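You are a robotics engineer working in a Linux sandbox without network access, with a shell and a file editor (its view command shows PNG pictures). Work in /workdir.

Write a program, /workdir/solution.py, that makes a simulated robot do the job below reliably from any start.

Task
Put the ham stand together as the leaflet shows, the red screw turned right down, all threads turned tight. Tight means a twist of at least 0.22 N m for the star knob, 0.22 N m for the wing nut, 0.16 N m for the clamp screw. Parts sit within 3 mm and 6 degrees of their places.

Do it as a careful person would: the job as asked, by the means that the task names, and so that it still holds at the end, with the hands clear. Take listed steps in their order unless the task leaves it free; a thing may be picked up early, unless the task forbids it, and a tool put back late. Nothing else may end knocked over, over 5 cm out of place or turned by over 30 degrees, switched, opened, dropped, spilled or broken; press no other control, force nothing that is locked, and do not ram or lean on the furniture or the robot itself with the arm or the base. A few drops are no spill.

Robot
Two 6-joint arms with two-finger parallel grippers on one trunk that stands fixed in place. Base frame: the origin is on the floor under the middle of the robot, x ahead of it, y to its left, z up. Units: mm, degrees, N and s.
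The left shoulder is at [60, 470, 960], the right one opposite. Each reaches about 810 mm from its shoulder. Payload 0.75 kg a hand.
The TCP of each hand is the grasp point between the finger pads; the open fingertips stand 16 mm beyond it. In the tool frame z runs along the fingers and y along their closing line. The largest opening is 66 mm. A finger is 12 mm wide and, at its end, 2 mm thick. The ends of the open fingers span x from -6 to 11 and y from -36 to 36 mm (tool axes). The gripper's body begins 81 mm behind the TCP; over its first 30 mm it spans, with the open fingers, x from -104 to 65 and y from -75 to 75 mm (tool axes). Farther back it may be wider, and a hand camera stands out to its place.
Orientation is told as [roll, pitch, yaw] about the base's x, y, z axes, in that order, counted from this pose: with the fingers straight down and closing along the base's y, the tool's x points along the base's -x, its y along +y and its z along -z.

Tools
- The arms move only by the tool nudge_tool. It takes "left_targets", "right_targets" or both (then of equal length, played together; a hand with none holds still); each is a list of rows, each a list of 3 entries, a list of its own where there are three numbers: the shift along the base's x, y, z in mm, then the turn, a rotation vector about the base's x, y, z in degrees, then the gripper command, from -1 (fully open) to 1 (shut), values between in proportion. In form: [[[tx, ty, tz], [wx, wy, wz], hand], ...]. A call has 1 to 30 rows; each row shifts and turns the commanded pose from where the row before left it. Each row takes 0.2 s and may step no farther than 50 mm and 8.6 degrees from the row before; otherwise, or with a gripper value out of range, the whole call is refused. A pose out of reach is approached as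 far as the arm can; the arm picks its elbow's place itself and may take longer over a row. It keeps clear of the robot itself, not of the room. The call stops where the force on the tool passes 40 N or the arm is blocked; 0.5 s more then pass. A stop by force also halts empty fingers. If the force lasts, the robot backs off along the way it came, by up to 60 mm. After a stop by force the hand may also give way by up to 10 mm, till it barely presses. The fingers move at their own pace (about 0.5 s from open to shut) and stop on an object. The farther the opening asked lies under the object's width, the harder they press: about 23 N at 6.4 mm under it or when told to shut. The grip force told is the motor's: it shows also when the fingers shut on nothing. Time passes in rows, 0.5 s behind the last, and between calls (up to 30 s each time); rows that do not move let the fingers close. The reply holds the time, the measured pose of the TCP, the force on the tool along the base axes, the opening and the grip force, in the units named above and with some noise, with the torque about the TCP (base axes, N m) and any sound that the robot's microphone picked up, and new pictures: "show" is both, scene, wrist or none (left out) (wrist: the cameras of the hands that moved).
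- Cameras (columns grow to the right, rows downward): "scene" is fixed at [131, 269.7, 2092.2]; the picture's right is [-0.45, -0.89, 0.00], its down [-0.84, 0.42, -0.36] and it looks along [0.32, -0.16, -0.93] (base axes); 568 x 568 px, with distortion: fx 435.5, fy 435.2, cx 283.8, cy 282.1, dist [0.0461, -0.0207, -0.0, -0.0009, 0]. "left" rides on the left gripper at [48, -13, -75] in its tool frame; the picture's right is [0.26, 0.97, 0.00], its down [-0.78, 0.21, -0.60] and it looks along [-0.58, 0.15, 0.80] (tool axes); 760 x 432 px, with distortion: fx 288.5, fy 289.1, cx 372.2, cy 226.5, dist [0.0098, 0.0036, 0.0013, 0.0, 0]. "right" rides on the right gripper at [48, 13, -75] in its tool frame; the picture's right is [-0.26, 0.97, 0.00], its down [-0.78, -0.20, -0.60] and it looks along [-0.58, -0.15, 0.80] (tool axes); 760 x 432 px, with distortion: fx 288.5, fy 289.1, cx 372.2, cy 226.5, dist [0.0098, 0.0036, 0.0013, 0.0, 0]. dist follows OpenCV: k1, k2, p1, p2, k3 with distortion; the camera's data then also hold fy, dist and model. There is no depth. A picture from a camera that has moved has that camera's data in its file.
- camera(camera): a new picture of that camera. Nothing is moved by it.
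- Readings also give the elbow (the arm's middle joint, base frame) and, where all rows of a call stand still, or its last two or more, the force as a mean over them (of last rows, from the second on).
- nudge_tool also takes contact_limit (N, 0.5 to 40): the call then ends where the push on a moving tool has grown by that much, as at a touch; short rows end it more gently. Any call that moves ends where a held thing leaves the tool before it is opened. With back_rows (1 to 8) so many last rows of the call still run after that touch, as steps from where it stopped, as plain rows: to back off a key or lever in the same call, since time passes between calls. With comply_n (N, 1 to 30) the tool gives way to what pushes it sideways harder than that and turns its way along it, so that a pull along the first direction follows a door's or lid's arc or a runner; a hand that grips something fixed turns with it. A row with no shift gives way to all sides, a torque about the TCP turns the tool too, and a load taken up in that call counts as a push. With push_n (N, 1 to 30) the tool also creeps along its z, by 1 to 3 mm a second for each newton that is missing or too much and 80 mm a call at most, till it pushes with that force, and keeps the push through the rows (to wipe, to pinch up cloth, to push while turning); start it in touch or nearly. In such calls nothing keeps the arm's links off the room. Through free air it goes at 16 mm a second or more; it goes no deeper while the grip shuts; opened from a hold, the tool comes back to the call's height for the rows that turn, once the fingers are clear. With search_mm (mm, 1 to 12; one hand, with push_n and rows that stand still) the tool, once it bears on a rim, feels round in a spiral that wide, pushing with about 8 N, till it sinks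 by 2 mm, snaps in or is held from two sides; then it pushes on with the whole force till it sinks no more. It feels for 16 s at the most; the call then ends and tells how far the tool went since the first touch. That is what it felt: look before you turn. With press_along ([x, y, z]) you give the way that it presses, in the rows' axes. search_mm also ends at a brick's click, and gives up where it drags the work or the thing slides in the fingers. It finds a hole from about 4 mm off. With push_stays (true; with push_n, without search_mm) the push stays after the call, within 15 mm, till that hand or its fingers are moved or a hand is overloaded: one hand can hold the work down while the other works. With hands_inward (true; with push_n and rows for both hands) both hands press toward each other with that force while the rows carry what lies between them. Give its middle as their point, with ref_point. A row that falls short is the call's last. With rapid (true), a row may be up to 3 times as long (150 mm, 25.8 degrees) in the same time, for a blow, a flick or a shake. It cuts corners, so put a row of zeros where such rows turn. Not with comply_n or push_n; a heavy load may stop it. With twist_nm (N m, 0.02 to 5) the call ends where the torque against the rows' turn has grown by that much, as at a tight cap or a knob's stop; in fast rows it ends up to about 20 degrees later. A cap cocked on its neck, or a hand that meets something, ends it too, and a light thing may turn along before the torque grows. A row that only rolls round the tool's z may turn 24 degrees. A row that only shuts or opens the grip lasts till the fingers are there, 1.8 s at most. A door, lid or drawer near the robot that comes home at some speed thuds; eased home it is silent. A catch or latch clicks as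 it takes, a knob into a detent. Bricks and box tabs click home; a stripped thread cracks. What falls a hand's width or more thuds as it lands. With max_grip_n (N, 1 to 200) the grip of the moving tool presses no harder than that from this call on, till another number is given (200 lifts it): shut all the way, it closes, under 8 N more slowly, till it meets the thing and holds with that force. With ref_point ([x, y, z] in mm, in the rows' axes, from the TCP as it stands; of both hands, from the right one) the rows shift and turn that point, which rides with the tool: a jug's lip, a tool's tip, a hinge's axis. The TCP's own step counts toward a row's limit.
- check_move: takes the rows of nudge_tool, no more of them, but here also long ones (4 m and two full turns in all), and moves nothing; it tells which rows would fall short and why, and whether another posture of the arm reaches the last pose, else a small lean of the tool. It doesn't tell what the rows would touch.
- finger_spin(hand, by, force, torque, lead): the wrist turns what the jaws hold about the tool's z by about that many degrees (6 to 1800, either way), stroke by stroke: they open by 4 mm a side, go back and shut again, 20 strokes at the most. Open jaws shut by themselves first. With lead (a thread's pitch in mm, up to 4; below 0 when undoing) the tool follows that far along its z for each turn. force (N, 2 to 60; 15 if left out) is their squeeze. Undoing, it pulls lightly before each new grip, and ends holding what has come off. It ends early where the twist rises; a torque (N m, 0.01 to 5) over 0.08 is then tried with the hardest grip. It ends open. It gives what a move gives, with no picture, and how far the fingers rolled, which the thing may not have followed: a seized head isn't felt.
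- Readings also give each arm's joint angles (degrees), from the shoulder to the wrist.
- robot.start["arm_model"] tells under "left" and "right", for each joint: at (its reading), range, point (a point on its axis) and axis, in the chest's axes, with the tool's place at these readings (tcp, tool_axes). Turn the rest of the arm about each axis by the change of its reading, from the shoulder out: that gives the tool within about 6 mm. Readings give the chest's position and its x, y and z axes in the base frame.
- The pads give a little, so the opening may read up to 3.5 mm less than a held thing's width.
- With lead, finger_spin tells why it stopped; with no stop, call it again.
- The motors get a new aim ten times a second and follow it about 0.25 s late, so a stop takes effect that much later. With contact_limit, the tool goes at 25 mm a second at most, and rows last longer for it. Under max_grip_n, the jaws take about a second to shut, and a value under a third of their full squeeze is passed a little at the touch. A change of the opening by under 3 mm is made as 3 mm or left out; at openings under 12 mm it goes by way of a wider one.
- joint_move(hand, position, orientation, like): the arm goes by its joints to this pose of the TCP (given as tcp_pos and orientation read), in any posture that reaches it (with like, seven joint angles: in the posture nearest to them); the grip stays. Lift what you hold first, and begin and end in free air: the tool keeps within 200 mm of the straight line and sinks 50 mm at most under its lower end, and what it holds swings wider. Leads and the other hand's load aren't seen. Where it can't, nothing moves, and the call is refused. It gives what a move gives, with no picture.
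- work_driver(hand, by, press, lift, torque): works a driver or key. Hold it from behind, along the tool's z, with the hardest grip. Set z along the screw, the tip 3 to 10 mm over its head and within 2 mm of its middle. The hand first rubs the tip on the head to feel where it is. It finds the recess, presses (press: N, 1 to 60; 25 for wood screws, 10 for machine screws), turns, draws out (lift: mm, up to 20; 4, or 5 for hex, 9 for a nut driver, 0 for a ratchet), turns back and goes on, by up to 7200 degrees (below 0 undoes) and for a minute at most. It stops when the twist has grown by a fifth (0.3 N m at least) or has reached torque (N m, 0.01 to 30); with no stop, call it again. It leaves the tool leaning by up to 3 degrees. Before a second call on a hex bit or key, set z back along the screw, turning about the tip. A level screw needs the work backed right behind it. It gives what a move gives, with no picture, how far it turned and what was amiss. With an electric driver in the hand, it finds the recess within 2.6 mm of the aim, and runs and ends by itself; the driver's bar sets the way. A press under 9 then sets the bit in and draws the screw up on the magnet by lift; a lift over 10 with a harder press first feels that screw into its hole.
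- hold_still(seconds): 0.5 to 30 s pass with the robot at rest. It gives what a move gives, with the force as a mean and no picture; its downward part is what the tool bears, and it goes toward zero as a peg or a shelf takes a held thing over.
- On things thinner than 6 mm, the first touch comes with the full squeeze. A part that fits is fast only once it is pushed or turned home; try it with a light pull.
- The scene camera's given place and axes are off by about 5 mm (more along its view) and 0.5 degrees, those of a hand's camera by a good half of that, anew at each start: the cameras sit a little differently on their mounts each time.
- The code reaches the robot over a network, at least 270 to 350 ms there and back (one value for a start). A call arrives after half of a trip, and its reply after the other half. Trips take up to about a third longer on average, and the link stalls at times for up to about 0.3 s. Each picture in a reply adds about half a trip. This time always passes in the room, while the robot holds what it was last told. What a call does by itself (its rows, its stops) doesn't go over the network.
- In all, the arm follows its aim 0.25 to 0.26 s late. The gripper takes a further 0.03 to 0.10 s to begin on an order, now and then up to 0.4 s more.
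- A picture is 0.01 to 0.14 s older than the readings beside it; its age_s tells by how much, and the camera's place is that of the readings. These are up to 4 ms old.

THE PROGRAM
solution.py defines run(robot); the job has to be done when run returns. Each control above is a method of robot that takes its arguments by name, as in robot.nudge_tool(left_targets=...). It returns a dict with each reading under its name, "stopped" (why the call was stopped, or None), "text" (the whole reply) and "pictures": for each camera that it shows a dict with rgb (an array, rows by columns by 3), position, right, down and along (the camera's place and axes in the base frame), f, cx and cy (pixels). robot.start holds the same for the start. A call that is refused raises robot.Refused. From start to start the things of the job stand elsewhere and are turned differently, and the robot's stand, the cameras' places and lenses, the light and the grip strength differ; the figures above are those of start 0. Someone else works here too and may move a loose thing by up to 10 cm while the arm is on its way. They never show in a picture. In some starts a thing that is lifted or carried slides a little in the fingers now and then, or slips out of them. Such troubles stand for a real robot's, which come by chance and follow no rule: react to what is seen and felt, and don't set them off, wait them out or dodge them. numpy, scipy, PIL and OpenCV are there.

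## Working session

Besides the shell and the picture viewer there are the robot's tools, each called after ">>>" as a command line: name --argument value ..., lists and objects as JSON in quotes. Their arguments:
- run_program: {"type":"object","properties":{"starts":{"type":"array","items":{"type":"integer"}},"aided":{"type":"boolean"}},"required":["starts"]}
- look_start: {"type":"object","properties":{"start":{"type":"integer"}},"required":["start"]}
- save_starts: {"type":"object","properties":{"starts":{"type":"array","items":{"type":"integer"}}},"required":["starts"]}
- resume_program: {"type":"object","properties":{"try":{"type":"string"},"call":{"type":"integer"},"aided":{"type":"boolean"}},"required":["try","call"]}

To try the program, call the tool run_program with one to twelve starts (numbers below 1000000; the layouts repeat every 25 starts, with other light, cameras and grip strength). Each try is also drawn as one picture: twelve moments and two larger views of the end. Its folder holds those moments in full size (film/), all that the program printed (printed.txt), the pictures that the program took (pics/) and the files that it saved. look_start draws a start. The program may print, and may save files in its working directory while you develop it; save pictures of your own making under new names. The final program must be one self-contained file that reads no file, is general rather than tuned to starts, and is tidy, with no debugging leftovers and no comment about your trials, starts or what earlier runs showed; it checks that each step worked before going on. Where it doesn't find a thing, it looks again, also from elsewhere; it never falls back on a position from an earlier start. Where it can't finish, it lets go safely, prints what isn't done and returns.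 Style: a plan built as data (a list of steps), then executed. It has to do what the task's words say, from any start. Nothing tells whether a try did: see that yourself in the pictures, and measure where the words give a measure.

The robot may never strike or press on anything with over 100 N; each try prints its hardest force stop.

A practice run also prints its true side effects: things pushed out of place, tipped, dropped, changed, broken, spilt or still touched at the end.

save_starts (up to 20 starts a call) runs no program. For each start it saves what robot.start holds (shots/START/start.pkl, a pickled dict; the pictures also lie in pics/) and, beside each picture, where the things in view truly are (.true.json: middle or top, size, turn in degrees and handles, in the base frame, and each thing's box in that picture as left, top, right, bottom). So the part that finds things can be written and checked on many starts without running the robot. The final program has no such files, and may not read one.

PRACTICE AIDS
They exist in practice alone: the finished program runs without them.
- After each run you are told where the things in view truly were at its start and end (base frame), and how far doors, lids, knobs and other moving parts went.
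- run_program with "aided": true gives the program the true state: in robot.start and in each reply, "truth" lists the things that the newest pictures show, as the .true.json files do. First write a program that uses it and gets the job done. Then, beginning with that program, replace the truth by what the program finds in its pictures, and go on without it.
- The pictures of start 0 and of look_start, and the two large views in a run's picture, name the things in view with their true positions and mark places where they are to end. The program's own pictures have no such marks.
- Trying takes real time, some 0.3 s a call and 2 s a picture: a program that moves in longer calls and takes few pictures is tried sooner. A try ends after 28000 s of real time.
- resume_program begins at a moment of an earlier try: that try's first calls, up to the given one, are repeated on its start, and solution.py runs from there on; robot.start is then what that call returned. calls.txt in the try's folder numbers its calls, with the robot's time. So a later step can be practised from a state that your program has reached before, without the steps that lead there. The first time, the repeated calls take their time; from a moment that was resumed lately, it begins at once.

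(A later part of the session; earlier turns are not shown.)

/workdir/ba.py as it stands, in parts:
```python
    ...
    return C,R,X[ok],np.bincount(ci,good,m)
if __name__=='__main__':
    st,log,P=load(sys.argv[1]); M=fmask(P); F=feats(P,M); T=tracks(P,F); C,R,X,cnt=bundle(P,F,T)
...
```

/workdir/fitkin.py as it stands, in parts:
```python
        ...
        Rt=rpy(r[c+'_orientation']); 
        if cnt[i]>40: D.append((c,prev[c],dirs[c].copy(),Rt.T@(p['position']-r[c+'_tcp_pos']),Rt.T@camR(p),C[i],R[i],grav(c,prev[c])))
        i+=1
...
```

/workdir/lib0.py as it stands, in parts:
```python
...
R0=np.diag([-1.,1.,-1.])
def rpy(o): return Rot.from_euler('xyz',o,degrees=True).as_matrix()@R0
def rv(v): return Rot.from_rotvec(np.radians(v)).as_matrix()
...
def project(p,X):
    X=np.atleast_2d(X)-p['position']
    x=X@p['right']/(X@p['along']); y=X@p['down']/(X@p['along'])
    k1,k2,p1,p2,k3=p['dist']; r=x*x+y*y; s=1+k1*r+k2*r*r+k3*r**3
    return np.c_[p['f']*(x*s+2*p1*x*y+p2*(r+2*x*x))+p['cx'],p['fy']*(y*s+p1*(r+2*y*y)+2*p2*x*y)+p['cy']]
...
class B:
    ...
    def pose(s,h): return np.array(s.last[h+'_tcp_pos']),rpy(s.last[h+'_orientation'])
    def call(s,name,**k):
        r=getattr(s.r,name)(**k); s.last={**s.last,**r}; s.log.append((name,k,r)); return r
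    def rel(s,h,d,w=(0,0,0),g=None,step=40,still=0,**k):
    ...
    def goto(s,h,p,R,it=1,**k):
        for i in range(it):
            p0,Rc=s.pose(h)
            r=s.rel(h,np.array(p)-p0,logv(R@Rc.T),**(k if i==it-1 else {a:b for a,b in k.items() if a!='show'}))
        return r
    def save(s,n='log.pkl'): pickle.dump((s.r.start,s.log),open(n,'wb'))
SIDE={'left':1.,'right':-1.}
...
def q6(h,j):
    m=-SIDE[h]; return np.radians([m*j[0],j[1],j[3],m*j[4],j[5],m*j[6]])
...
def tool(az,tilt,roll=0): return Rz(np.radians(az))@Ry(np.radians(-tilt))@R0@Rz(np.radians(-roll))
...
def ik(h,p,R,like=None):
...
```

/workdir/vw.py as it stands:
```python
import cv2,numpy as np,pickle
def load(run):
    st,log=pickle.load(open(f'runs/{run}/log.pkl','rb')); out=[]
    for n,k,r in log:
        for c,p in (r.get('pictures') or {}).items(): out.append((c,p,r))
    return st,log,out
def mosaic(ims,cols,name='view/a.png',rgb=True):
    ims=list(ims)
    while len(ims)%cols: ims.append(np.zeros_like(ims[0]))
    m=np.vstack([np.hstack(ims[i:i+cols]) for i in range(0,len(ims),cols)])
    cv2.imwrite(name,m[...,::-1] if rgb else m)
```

```bash
cd /workdir
cat > meas.py <<'E'
from ba import *
st,log,P=load('006_start0'); C,R,X,cnt=pickle.load(open('runs/006_start0/ba.pkl','rb'))
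def gauge(x):
    G=rv(x[3:6]); f=lambda c:(c-[500,0,1000])@G.T*(1+x[6]/100)+[500,0,1000]+x[:3]
    return f(C),G@R,f(X)
x=np.array([-2.11,-2.37,0.44,-0.12,-0.02,0.16,0.67])
for it in range(3):
    Cg,Rg,Xg=gauge(x)
    g=Xg[(abs(Xg[:,2]-900)<25)&(Xg[:,0]<900)&(Xg[:,0]>380)]; w=np.ones(len(g))
    for s in [10,5,3,2,1,1,.5,.5]:
        A=np.c_[g[:,:2]-[500,0],np.ones(len(g))]; c=np.linalg.lstsq(A*w[:,None],g[:,2]*w,rcond=None)[0]; w=1/(1+((A@c-g[:,2])/s)**2)
    x[2]-=c[2]-900; x[3]-=np.degrees(c[1]); x[4]+=np.degrees(c[0])
Cg,Rg,Xg=gauge(x)
V=[dict(p,position=Cg[i],right=Rg[i][:,0],down=Rg[i][:,1],along=Rg[i][:,2]) for i,(c,p,r) in enumerate(P)]
def rect(i,o,u,v,w,h,k=6,gain=1.3,grid=10):
    a,b=np.meshgrid((np.arange(int(w*k))+.5)/k-w/2,h/2-(np.arange(int(h*k))+.5)/k)
    uv=project(V[i],(np.array(o)+a[...,None]*np.array(u)+b[...,None]*np.array(v)).reshape(-1,3)).reshape(*a.shape,2).astype('f')
    im=cv2.remap(V[i]['rgb'],uv[...,0],uv[...,1],cv2.INTER_CUBIC); im=(255*np.clip(im/255*gain,0,1)**.8).astype(np.uint8); ov=im.copy()
    for t in range(-300,301,grid):
        X_=int((t+w/2)*k); Y_=int((h/2-t)*k); col=(255,0,0) if t==0 else (0,255,255)
        cv2.line(ov,(X_,0),(X_,im.shape[0]),col,1); cv2.line(ov,(0,Y_),(im.shape[1],Y_),col,1)
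    im=cv2.addWeighted(im,.72,ov,.28,0); cv2.putText(im,str(i),(3,14),0,.5,(255,255,0),1); return im
def best(o,n=3,normal=None):
    s=[]
    for i,p in enumerate(V):
        uv=project(p,o)[0]; d=np.array(o)-p['position']; z=d@p['along']
        free=uv[1]<130 or (300<uv[0]<450)
        if z>30 and 30<uv[0]<730 and 20<uv[1]<410 and free and cnt[i]>30:
            s.append((z/(max(.05,-(d@normal)/np.linalg.norm(d)) if normal is not None else 1),i))
    return [i for _,i in sorted(s)[:n]]
def side(i,o,w,h,k=6,**kw):
    d=np.array(o)-V[i]['position']; u=np.cross(d,[0,0,1]); return rect(i,o,u/np.linalg.norm(u),[0,0,1],w,h,k,**kw)
if __name__=='__main__':
    print(x)
    Z=np.array([0,0,1.]); ims=[]
    for o in [(434,319,918),(484,469,938),(617,285,988),(526,352.5,936),(526,257.5,936),(526,422.5,927),(526,470,927),(436,429,935),(521,-310,943),(521,-354,923),(593,-380,932),(593,-325,976),(476,-139,930),(465,-57,930)]:
        for i in best(o,2,Z): ims.append(rect(i,o,[0,-1,0],[1,0,0],44,44,5.5,grid=5))
    mosaic(ims,7)
E
python3 meas.py
```

```text
[-2.11       -2.37       -2.36831732 -0.18396485  0.22552105  0.16
  0.67      ]
```

View /workdir/view/a.png

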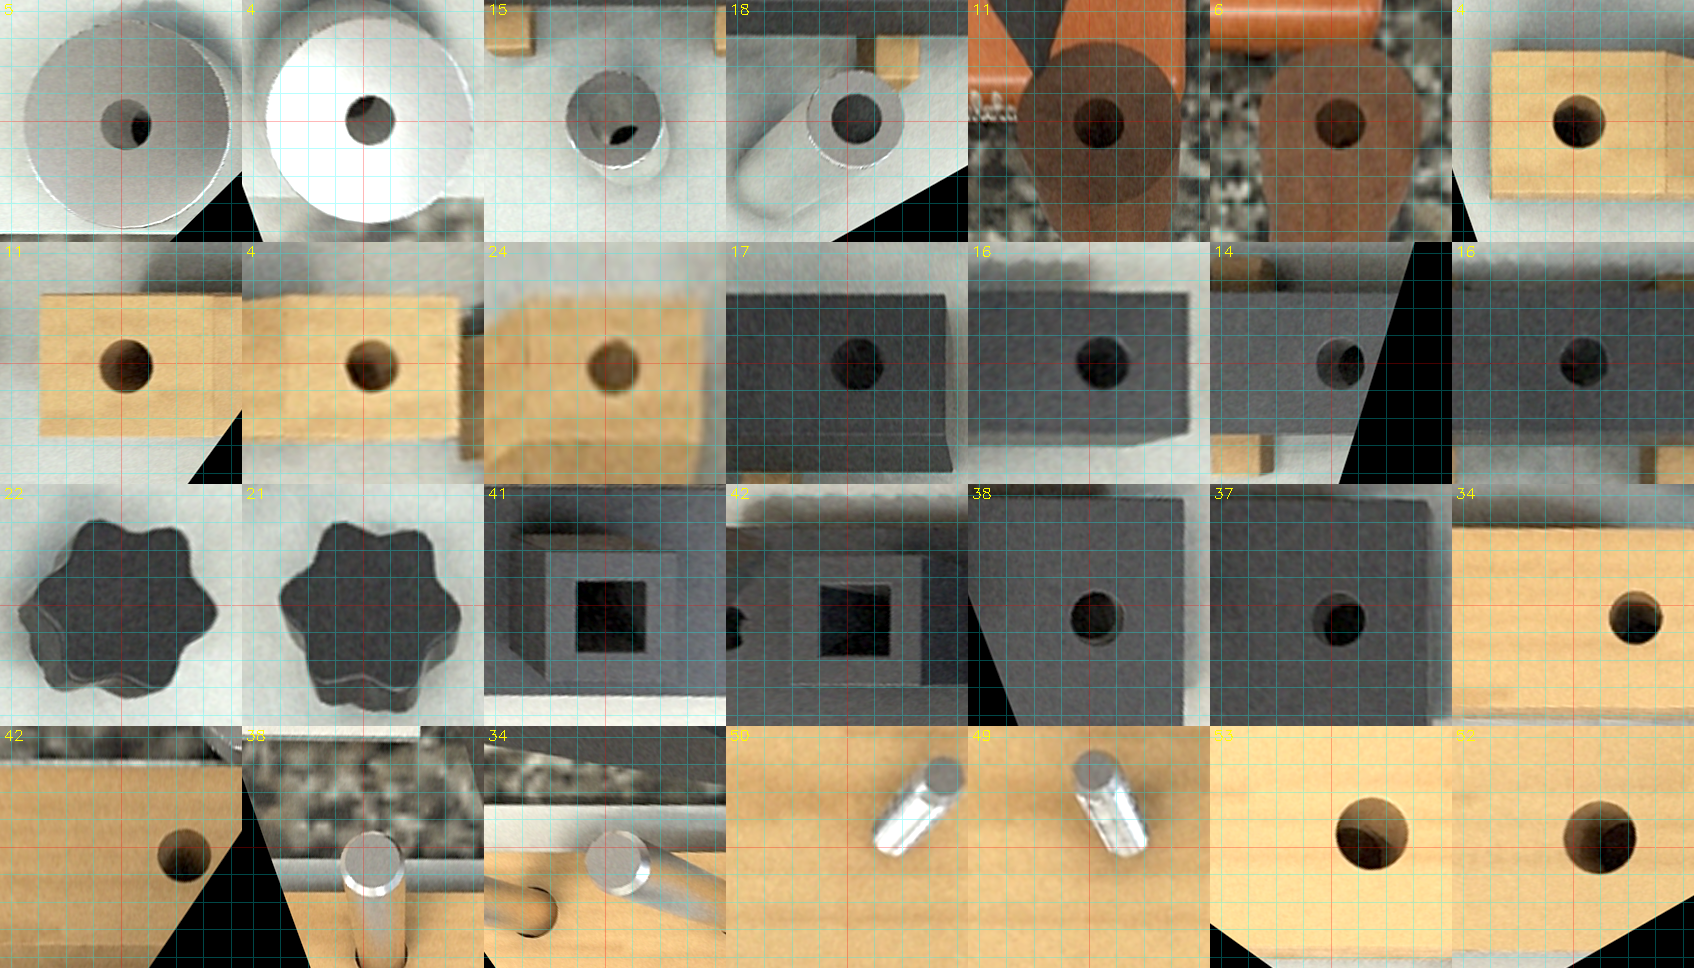

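```bash
cd /workdir; cat > /tmp/m.py <<'E'
import sys; sys.path.insert(0,'/workdir')
from meas import *
ims=[]
for i,o in [(5,(674,504,940)),(9,(617,285,948)),(27,(473,160,1070)),(25,(473,160,1070)),(25,(568,160,1070))]: ims.append(side(i,o,56,100,6))
a=np.hstack(ims)
ims=[]
for i,o in [(5,(436,429,921)),(27,(436,429,921)),(51,(476,-139,942)),(45,(476,-139,942)),(48,(408,-355,908))]: ims.append(side(i,o,56,44,6))
b=np.hstack(ims)
ims=[rect(27,(513,305,922),[0,-1,0],[0,0,1],140,44,6),rect(5,(513,305,922),[0,-1,0],[0,0,1],140,44,6)]
c=np.hstack(ims)
ims=[rect(i,o,[0,-1,0],[1,0,0],56,56,6) for i,o in [(46,(408,-355,908)),(47,(408,-355,908)),(34,(647,-401,908)),(37,(555,-405,916)),(38,(555,-405,916))]]
cv2.imwrite('view/a.png',np.vstack([a,b,c,np.hstack(ims)])[...,::-1])
E
python3 /tmp/m.py
```

```text
(no output)
```

View /workdir/view/a.png

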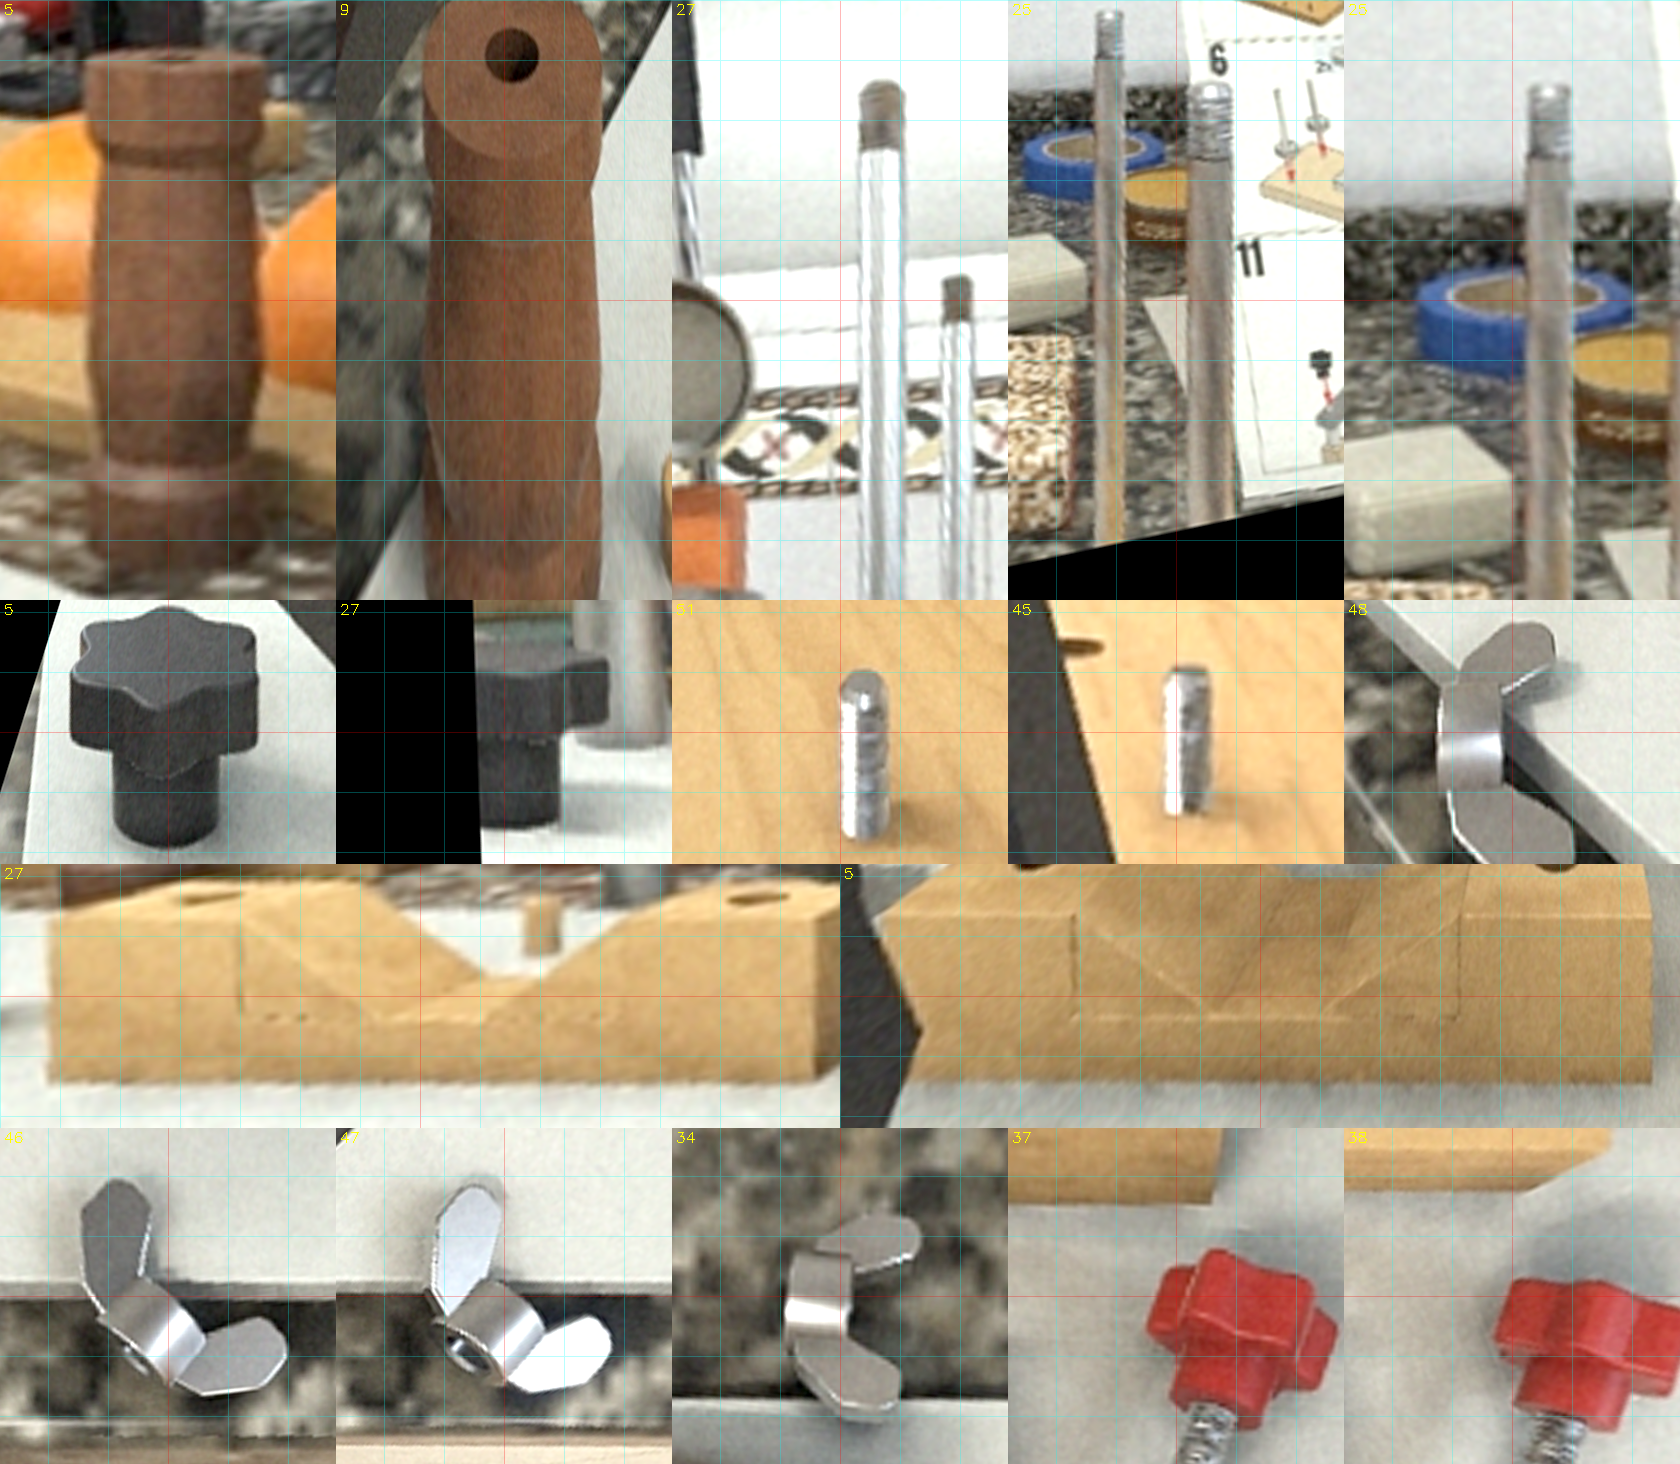

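```bash
cd /workdir
cat > exp1.py <<'E'
def run(robot):
    b=B(robot); t0=time.time()
    b.goto('left',[300,400,1150],rpy([0,0,0])); b.goto('right',[300,-400,1150],rpy([0,0,0]))
    for h in SIDE:
        b.goto(h,[250,470*SIDE[h],1080],tool(0,-10))
        for g in [-1,-.6,-.2,.2,.6,1]:
            b.rel(h,[0,0,0],g=g,still=5,show='wrist'); print(h,g,b.last[h+'_opening'],b.last[h+'_grasp_force'])
        b.rel(h,[0,0,0],g=-1,still=3)
    b.goto('left',[280,120,1060],tool(0,0),it=2)
    b.goto('right',[300,-120,1130],tool(0,0)); b.goto('right',[260,-60,1060],tool(75,55),it=2)
    for az in [0,45,90,-45,-90,-135,-180]:
        b.goto('left',[280,120,1060],tool(0,0) if az==0 else tool(az,0),it=1) if az!=-45 else (b.goto('left',[280,120,1060],tool(0,0)),b.goto('left',[280,120,1060],tool(az,0)))
        b.call('camera',camera='right')
    b.goto('left',[280,120,1060],tool(-90,0)); b.goto('left',[300,400,1100],tool(0,0))
    b.goto('right',[300,-200,1130],tool(30,20))
    # small steps
    b.goto('left',[470,300,1100],tool(-25,40),it=2)
    for ax in range(3):
        p0=b.pose('left')[0]; out=[]
        for s in [1]*6+[-1]*10+[1]*4:
            d=np.zeros(3); d[ax]=s; b.rel('left',d); out.append((b.pose('left')[0]-p0).round(1).tolist())
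        print(ax,out)
    print('real',time.time()-t0,'cpu',time.process_time())
    b.save()
E
cat lib0.py exp1.py > solution.py; (sleep 45; top -b -n 1 | head -15 > /tmp/top.txt) > /dev/null 2>&1 &
```

```text
(no output)
```

>>> run_program --starts '[0,1,2]'

```text
start 0: the program ran to its end; ended at 151 s after 103 calls; force stops 0; side effects: none; picture: runs/007_start0/film.png
truly, at the start (base frame, mm): column foot ring middle [497.0, 578.0, 905.0], turned 91.0 degrees; turned column middle [617.0, 285.0, 948.0], turned 126.0 degrees; spacer sleeve middle [484.0, 469.0, 923.0], turned -99.0 degrees; steady pin middle [593.0, -270.0, 946.0], turned -90.0 degrees; column foot ring middle [434.0, 319.0, 913.0], turned -81.0 degrees; turned column middle [674.0, 504.0, 940.0], turned -53.0 degrees; spacer sleeve middle [675.0, 368.0, 915.0], turned 122.0 degrees; steady pin middle [593.0, -325.0, 946.0], turned -90.0 degrees; notched yoke middle [526.0, 305.0, 922.0], turned -90.0 degrees; clamp bar middle [526.0, 470.0, 921.0], turned -90.0 degrees; cradle foot middle [521.0, -310.0, 929.0], turned -90.0 degrees; ham cradle middle [453.0, -494.0, 936.0], turned 56.0 degrees; drip dish middle [707.0, -523.0, 909.0], turned 92.0 degrees; star knob middle [609.0, 547.0, 921.0], turned 161.0 degrees; wing nut middle [408.0, -355.0, 908.0], turned 51.0 degrees; star knob middle [436.0, 429.0, 921.0], turned -96.0 degrees
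truly, at the end (base frame, mm): column foot ring middle [497.0, 578.0, 905.0], turned 91.0 degrees; turned column middle [617.0, 285.0, 948.0], turned 126.0 degrees; spacer sleeve middle [484.0, 469.0, 923.0], turned -99.0 degrees; steady pin middle [593.0, -270.0, 946.0], turned -90.0 degrees; column foot ring middle [434.0, 319.0, 913.0], turned -81.0 degrees; turned column middle [674.0, 504.0, 940.0], turned -53.0 degrees; spacer sleeve middle [675.0, 368.0, 915.0], turned 122.0 degrees; steady pin middle [593.0, -325.0, 946.0], turned -90.0 degrees; notched yoke middle [526.0, 305.0, 922.0], turned -90.0 degrees; clamp bar middle [526.0, 470.0, 921.0], turned -90.0 degrees; cradle foot middle [521.0, -310.0, 929.0], turned -90.0 degrees; ham cradle middle [453.0, -494.0, 936.0], turned 56.0 degrees; drip dish middle [707.0, -523.0, 909.0], turned 92.0 degrees; star knob middle [609.0, 547.0, 921.0], turned 161.0 degrees; wing nut middle [408.0, -355.0, 908.0], turned 51.0 degrees; star knob middle [436.0, 429.0, 921.0], turned -96.0 degrees
left -1 65.9 0.0
left -0.6 52.9 0.1
left -0.2 40.0 0.0
left 0.2 25.9 0.0
left 0.6 13.0 0.0
left 1 0.0 18.7
right -1 65.9 0.0
right -0.6 52.9 0.0
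right -0.2 40.0 0.1
right 0.2 25.9 0.1
right 0.6 13.0 0.0
right 1 0.0 18.0
0 [[1.1, 0.2, -0.1], [1.4, 0.4, 0.1], [2.8, 0.5, 0.0], [3.7, 0.5, -0.4], [4.9, 0.7, -1.2], [5.9, 1.0, -0.9], [6.0, 1.0, -0.7], [6.1, 1.0, -0.5], [6.1, 1.0, -0.4], [6.5, 0.8, 0.4], [6.2, 1.0, -0.5], [5.4, 1.2, -0.6], [4.4, 1.4, -0.2], [3.9, 1.9, -0.4], [3.4, 2.4, 0.8], [2.2, 2.1, 0.2], [2.0, 2.0, 0.1], [1.9, 2.0, 0.1], [1.8, 1.7, 0.3], [1.8, 1.7, 0.4]]
1 [[0.0, -0.2, 0.2], [0.1, -0.3, 0.4], [0.4, 0.6, 0.6], [0.8, 1.5, 0.6], [1.6, 2.9, 0.3], [1.6, 2.9, 0.3], [1.5, 3.0, 0.3], [1.5, 3.0, 0.2], [1.6, 3.4, 0.1], [1.5, 3.5, 0.1], [1.4, 3.4, 0.0], [1.0, 2.1, 0.4], [1.0, 1.9, 0.4], [0.4, 0.7, 0.4], [0.3, -0.4, 0.6], [0.4, -1.5, 0.4], [0.5, -1.6, 0.6], [0.5, -1.7, 0.8], [0.1, -2.0, 1.1], [0.0, -2.3, 1.2]]
2 [[-0.1, 0.1, 0.0], [-0.5, 0.3, -0.4], [-1.0, 0.5, -0.6], [-1.1, 0.5, 0.0], [-1.1, 0.5, 0.3], [-1.1, 0.6, 0.5], [-0.7, 0.5, 0.8], [-0.5, 0.5, 1.1], [-0.2, 0.7, 1.7], [0.2, 0.6, 2.1], [0.6, 0.4, 2.3], [0.9, 0.3, 2.4], [1.1, 0.3, 2.2], [1.5, 0.1, 1.4], [1.6, 0.2, 0.2], [1.6, 0.3, -0.1], [1.3, 0.4, -0.6], [1.2, 0.5, -0.8], [0.5, 0.7, -1.1], [0.1, 0.9, -1.5]]
real 132.900084733963 cpu 0.753299371

start 1: the program ran to its end; ended at 145 s after 103 calls; force stops 0; side effects: none; picture: runs/007_start1/film.png
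truly, at the start (base frame, mm): column foot ring middle [356.0, 562.0, 909.0], turned 151.0 degrees; turned column middle [621.0, 258.0, 940.0], turned 11.0 degrees; spacer sleeve middle [413.0, 572.0, 915.0], turned 160.0 degrees; steady pin middle [543.0, -270.0, 946.0], turned -90.0 degrees; column foot ring middle [555.0, 530.0, 913.0], turned 69.0 degrees; turned column middle [561.0, 402.0, 948.0], turned -87.0 degrees; spacer sleeve middle [373.0, 334.0, 923.0], turned 34.0 degrees; steady pin middle [543.0, -325.0, 946.0], turned -90.0 degrees; notched yoke middle [476.0, 305.0, 922.0], turned -90.0 degrees; clamp bar middle [541.0, 501.0, 914.0], turned -25.0 degrees; cradle foot middle [434.0, -372.0, 926.0], turned 11.0 degrees; ham cradle middle [570.0, -532.0, 936.0], turned -35.0 degrees; drip dish middle [445.0, -561.0, 915.0], turned 169.0 degrees; star knob middle [543.0, 295.0, 921.0], turned -11.0 degrees; wing nut middle [375.0, -241.0, 916.0], turned -87.0 degrees; star knob middle [404.0, 244.0, 921.0], turned -144.0 degrees
truly, at the end (base frame, mm): column foot ring middle [356.0, 562.0, 909.0], turned 151.0 degrees; turned column middle [621.0, 258.0, 940.0], turned 11.0 degrees; spacer sleeve middle [413.0, 572.0, 915.0], turned 160.0 degrees; steady pin middle [543.0, -270.0, 946.0], turned -90.0 degrees; column foot ring middle [555.0, 530.0, 913.0], turned 69.0 degrees; turned column middle [561.0, 402.0, 948.0], turned -87.0 degrees; spacer sleeve middle [373.0, 334.0, 923.0], turned 34.0 degrees; steady pin middle [543.0, -325.0, 946.0], turned -90.0 degrees; notched yoke middle [476.0, 305.0, 922.0], turned -90.0 degrees; clamp bar middle [541.0, 501.0, 914.0], turned -25.0 degrees; cradle foot middle [434.0, -372.0, 926.0],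 turned 11.0 degrees; ham cradle middle [570.0, -532.0, 936.0], turned -35.0 degrees; drip dish middle [445.0, -561.0, 915.0], turned 169.0 degrees; star knob middle [543.0, 295.0, 921.0], turned -11.0 degrees; wing nut middle [375.0, -241.0, 916.0], turned -87.0 degrees; star knob middle [404.0, 244.0, 921.0], turned -144.0 degrees
left -1 65.9 0.1
left -0.6 53.0 0.1
left -0.2 40.1 0.0
left 0.2 26.0 0.1
left 0.6 12.9 0.1
left 1 0.0 26.0
right -1 65.9 0.2
right -0.6 53.0 0.0
right -0.2 40.1 0.1
right 0.2 26.0 0.1
right 0.6 12.9 0.0
right 1 0.0 26.4
0 [[0.6, -0.7, 0.8], [1.0, -0.8, 0.4], [1.7, -1.3, -2.1], [2.6, -1.4, -3.6], [3.0, -1.4, -3.5], [3.7, -2.0, -4.3], [3.9, -2.1, -4.4], [4.0, -2.1, -4.2], [4.0, -2.2, -4.1], [4.0, -2.2, -4.1], [3.9, -2.2, -4.2], [3.7, -2.1, -4.5], [3.0, -2.9, -5.8], [2.1, -3.3, -4.9], [0.4, -3.5, -4.9], [-0.3, -3.4, -3.7], [-0.8, -3.4, -4.9], [-0.9, -3.4, -4.9], [-0.9, -3.4, -4.9], [-1.0, -3.6, -4.8]]
1 [[-0.1, -0.2, 0.1], [-0.5, -0.7, 0.3], [-0.1, 0.4, 0.6], [0.3, 0.9, 0.0], [1.0, 2.7, 0.0], [0.9, 2.8, -0.2], [0.8, 3.0, -0.3], [0.8, 3.2, -0.3], [0.8, 3.3, -0.2], [1.0, 3.7, -0.1], [0.8, 3.1, 0.0], [0.2, 1.3, 0.1], [0.2, 1.2, 0.3], [0.2, 1.0, 0.4], [1.1, 0.7, 1.3], [0.4, -1.2, 1.3], [0.6, -1.3, 1.2], [0.6, -1.4, 1.4], [0.8, -1.8, 1.5], [0.7, -2.1, 1.6]]
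2 [[-0.6, 0.1, -0.4], [-0.5, 0.2, -0.3], [-1.4, 0.6, -0.6], [-1.4, 1.2, -0.3], [-1.4, 1.6, 0.0], [-1.3, 1.7, 1.4], [-1.1, 1.7, 1.9], [-0.6, 1.5, 2.4], [0.0, 1.6, 3.2], [0.6, 1.1, 3.6], [0.5, 1.1, 3.5], [0.8, 1.4, 2.8], [0.6, 1.4, 1.0], [0.7, 1.5, -0.2], [1.1, 1.5, -0.7], [0.3, 1.8, -2.4], [0.3, 1.8, -2.6], [0.2, 1.9, -2.7], [-0.6, 2.0, -3.4], [-0.9, 2.1, -3.6]]
real 131.15760374069214 cpu 0.710276808

start 2: the program ran to its end; ended at 145 s after 103 calls; force stops 0; side effects: none; picture: runs/007_start2/film.png
truly, at the start (base frame, mm): column foot ring middle [552.0, 543.0, 905.0], turned 64.0 degrees; turned column middle [555.0, 370.0, 940.0], turned 35.0 degrees; spacer sleeve middle [581.0, 477.0, 915.0], turned 100.0 degrees; steady pin middle [493.0, -170.0, 946.0], turned -90.0 degrees; column foot ring middle [359.0, 499.0, 913.0], turned 69.0 degrees; turned column middle [315.0, 588.0, 948.0], turned 48.0 degrees; spacer sleeve middle [471.0, 508.0, 923.0], turned 127.0 degrees; steady pin middle [493.0, -225.0, 946.0], turned -90.0 degrees; notched yoke middle [426.0, 405.0, 922.0], turned -90.0 degrees; clamp bar middle [435.0, 657.0, 911.0], turned 0.0 degrees; cradle foot middle [421.0, -210.0, 929.0], turned -90.0 degrees; ham cradle middle [646.0, -334.0, 928.0], turned -86.0 degrees; drip dish middle [358.0, -440.0, 917.0], turned 160.0 degrees; star knob middle [486.0, 342.0, 921.0], turned 139.0 degrees; wing nut middle [300.0, -93.0, 907.0], turned -97.0 degrees; star knob middle [550.0, 610.0, 913.0], turned -129.0 degrees
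truly, at the end (base frame, mm): column foot ring middle [552.0, 543.0, 905.0], turned 64.0 degrees; turned column middle [555.0, 370.0, 940.0], turned 35.0 degrees; spacer sleeve middle [581.0, 477.0, 915.0], turned 100.0 degrees; steady pin middle [493.0, -170.0, 946.0], turned -90.0 degrees; turned column middle [315.0, 588.0, 948.0], turned 48.0 degrees; steady pin middle [493.0, -225.0, 946.0], turned -90.0 degrees; notched yoke middle [426.0, 405.0, 922.0], turned -90.0 degrees; clamp bar middle [435.0, 657.0, 911.0], turned 0.0 degrees; cradle foot middle [421.0, -210.0, 929.0], turned -90.0 degrees; ham cradle middle [646.0, -334.0, 928.0], turned -86.0 degrees; drip dish middle [358.0, -440.0, 917.0], turned 160.0 degrees; wing nut middle [300.0, -93.0, 907.0], turned -97.0 degrees; star knob middle [550.0, 610.0, 913.0], turned -129.0 degrees; wing nut middle [441.0, -304.0, 916.0], turned -112.0 degrees; clamp screw middle [513.0, -354.0, 921.0], turned -141.0 degrees; cork sanding block middle [630.0, 270.0, 916.0], turned -10.0 degrees
left -1 66.1 0.1
left -0.6 52.8 0.0
left -0.2 39.9 0.0
left 0.2 25.8 0.0
left 0.6 12.9 0.1
left 1 0.0 26.1
right -1 66.1 0.0
right -0.6 52.8 0.1
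right -0.2 39.9 0.1
right 0.2 25.8 0.0
right 0.6 12.9 0.0
right 1 0.0 25.6
0 [[0.8, 0.2, 0.5], [2.0, 0.1, 0.5], [3.2, 0.0, 0.6], [4.0, 0.4, -0.1], [4.2, 0.4, 0.1], [5.6, 0.8, -0.1], [5.9, 0.7, 0.1], [6.0, 0.7, 0.3], [6.0, 0.7, 0.4], [6.3, 0.9, 0.4], [6.2, 1.0, 0.3], [6.1, 1.2, -0.5], [5.7, 1.6, 1.1], [5.0, 2.0, 0.7], [3.2, 1.5, 0.2], [2.5, 1.6, 1.5], [2.4, 1.6, 1.4], [2.3, 1.6, 1.3], [2.3, 1.6, 1.3], [2.3, 1.5, 1.5]]
1 [[-0.1, -0.3, 0.1], [0.0, -0.5, 0.5], [0.8, 0.8, 0.3], [0.9, 1.3, 0.3], [1.4, 2.6, 0.5], [1.3, 2.6, 0.4], [1.3, 2.6, 0.3], [1.2, 2.7, 0.2], [1.2, 3.0, 0.1], [1.3, 3.4, 0.1], [1.1, 2.8, 0.0], [0.6, 1.7, 0.2], [0.6, 1.5, 0.4], [0.2, 0.2, 0.5], [-0.1, -0.8, 0.3], [-0.3, -1.9, 0.5], [-0.2, -2.0, 0.6], [-0.3, -2.4, 0.7], [-0.4, -2.6, 0.7], [-0.1, -2.2, 0.7]]
2 [[-0.2, 0.2, -0.2], [-0.8, 0.8, -0.3], [-1.1, 0.9, -0.5], [-1.1, 1.0, 0.2], [-0.7, 0.9, 1.1], [-1.1, 1.1, 0.9], [-1.2, 1.0, 1.6], [-0.4, 0.9, 2.4], [-0.1, 0.8, 2.7], [0.1, 0.7, 2.7], [0.8, 0.6, 3.4], [1.0, 0.6, 3.5], [1.3, 0.7, 1.4], [1.3, 0.7, 1.2], [0.9, 0.9, 0.3], [1.3, 0.8, 0.5], [1.3, 0.8, 0.2], [0.9, 1.0, -0.2], [0.9, 0.9, -0.6], [0.2, 1.2, -1.2]]
real 134.43797707557678 cpu 0.716083306
```

```bash
cat /tmp/top.txt; cd /workdir; ls -d runs/*; for d in runs/00[789]*; do stat -c '%y %n' $d/solution.py $d/log.pkl; done
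```

```text
top - 21:34:48 up  3:45,  0 users,  load average: 0.02, 0.22, 0.14
Tasks: 79 total, 1 running, 78 sleep, 0 d-sleep, 0 stopped, 0 zombie
%Cpu(s):  2.4 us,  2.4 sy,  0.0 ni, 95.2 id,  0.0 wa,  0.0 hi,  0.0 si,  0.0 st 
MiB Mem :   3984.7 total,   3844.8 free,    223.4 used,     79.6 buff/cache     
MiB Swap:      0.0 total,      0.0 free,      0.0 used.   3761.4 avail Mem 

  PID USER      PR  NI    VIRT    RES    SHR S  %CPU  %MEM     TIME+ COMMAND
    1 root      10 -10   64668  12700  10048 S   0.0   0.3   0:23.78 process_a+
    2 root      20   0       0      0      0 S   0.0   0.0   0:00.00 kthreadd
    3 root      20   0       0      0      0 S   0.0   0.0   0:00.00 pool_work+
    4 root       0 -20       0      0      0 I   0.0   0.0   0:00.00 kworker/R+
    5 root       0 -20       0      0      0 I   0.0   0.0   0:00.00 kworker/R+
    6 root       0 -20       0      0      0 I   0.0   0.0   0:00.00 kworker/R+
    7 root       0 -20       0      0      0 I   0.0   0.0   0:00.00 kworker/R+
    8 root       0 -20       0      0      0 I   0.0   0.0   0:00.00 kworker/R+
runs/002_start1
runs/004_start0
runs/005_start4
runs/006_start0
runs/007_start0
runs/007_start1
runs/007_start2
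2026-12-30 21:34:51.806523412 +0000 runs/007_start0/solution.py
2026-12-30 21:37:05.497332257 +0000 runs/007_start0/log.pkl
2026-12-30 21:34:53.927068549 +0000 runs/007_start1/solution.py
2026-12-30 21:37:05.881332273 +0000 runs/007_start1/log.pkl
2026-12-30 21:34:53.157078968 +0000 runs/007_start2/solution.py
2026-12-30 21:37:08.301332375 +0000 runs/007_start2/log.pkl
```

```bash
cd /workdir
cat > /tmp/m.py <<'E'
import sys; sys.path.insert(0,'/workdir')
from lib0 import *
from vw import *
import matplotlib
E
cat > /tmp/m.py <<'E'
import sys; sys.path.insert(0,'/workdir')
from lib0 import *
from vw import *
np.set_printoptions(suppress=True,linewidth=200,precision=2)
img=np.full((900,1500,3),255,np.uint8)
for s in range(3):
    st,log,P=load(f'007_start{s}'); h='left'
    p=np.array(st[h+'_tcp_pos']); R=R0.copy(); E=[]; Q=[]
    for n,k,r in log:
        for row in k.get(h+'_targets',[]): p=p+row[0]; R=rv(row[1])@R
        qm=ik(h,np.array(r[h+'_tcp_pos']),rpy(r[h+'_orientation']),q6(h,r[h+'_joint angles'])); qc=ik(h,p,R,qm); E.append(np.degrees(qc-qm)); Q.append(np.degrees(np.r_[qc,qm]))
    E=np.array(E); Q=np.array(Q)[-61:]
    print(s,E[-61:].min(0),E[-61:].max(0),np.ptp(E[-61:],axis=0)/2,'all',np.ptp(E,axis=0)/2)
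    for j in range(6):
        for o,col in [(0,(255,0,0)),(6,(0,0,0))]:
            pts=np.c_[s*500+10+np.arange(61)*7.5,j*150+75-(Q[:,j+o]-Q[:,j+o].mean())*40]
            cv2.polylines(img,[pts.astype(np.int32)],False,col,1,cv2.LINE_AA)
cv2.imwrite('view/b.png',img)
st,log,P=load('007_start0')
mosaic([P[i][1]['rgb'][::-1,::-1] for i in [0,5,6,9,12,14,13,16]],2)
E
python3 /tmp/m.py
```

```text
Traceback (most recent call last):
  File "/tmp/m.py", line 11, in <module>
    qm=ik(h,np.array(r[h+'_tcp_pos']),rpy(r[h+'_orientation']),q6(h,r[h+'_joint angles'])); qc=ik(h,p,R,qm); E.append(np.degrees(qc-qm)); Q.append(np.degrees(np.r_[qc,qm]))
                     ~^^^^^^^^^^^^^^
KeyError: 'left_tcp_pos'
```

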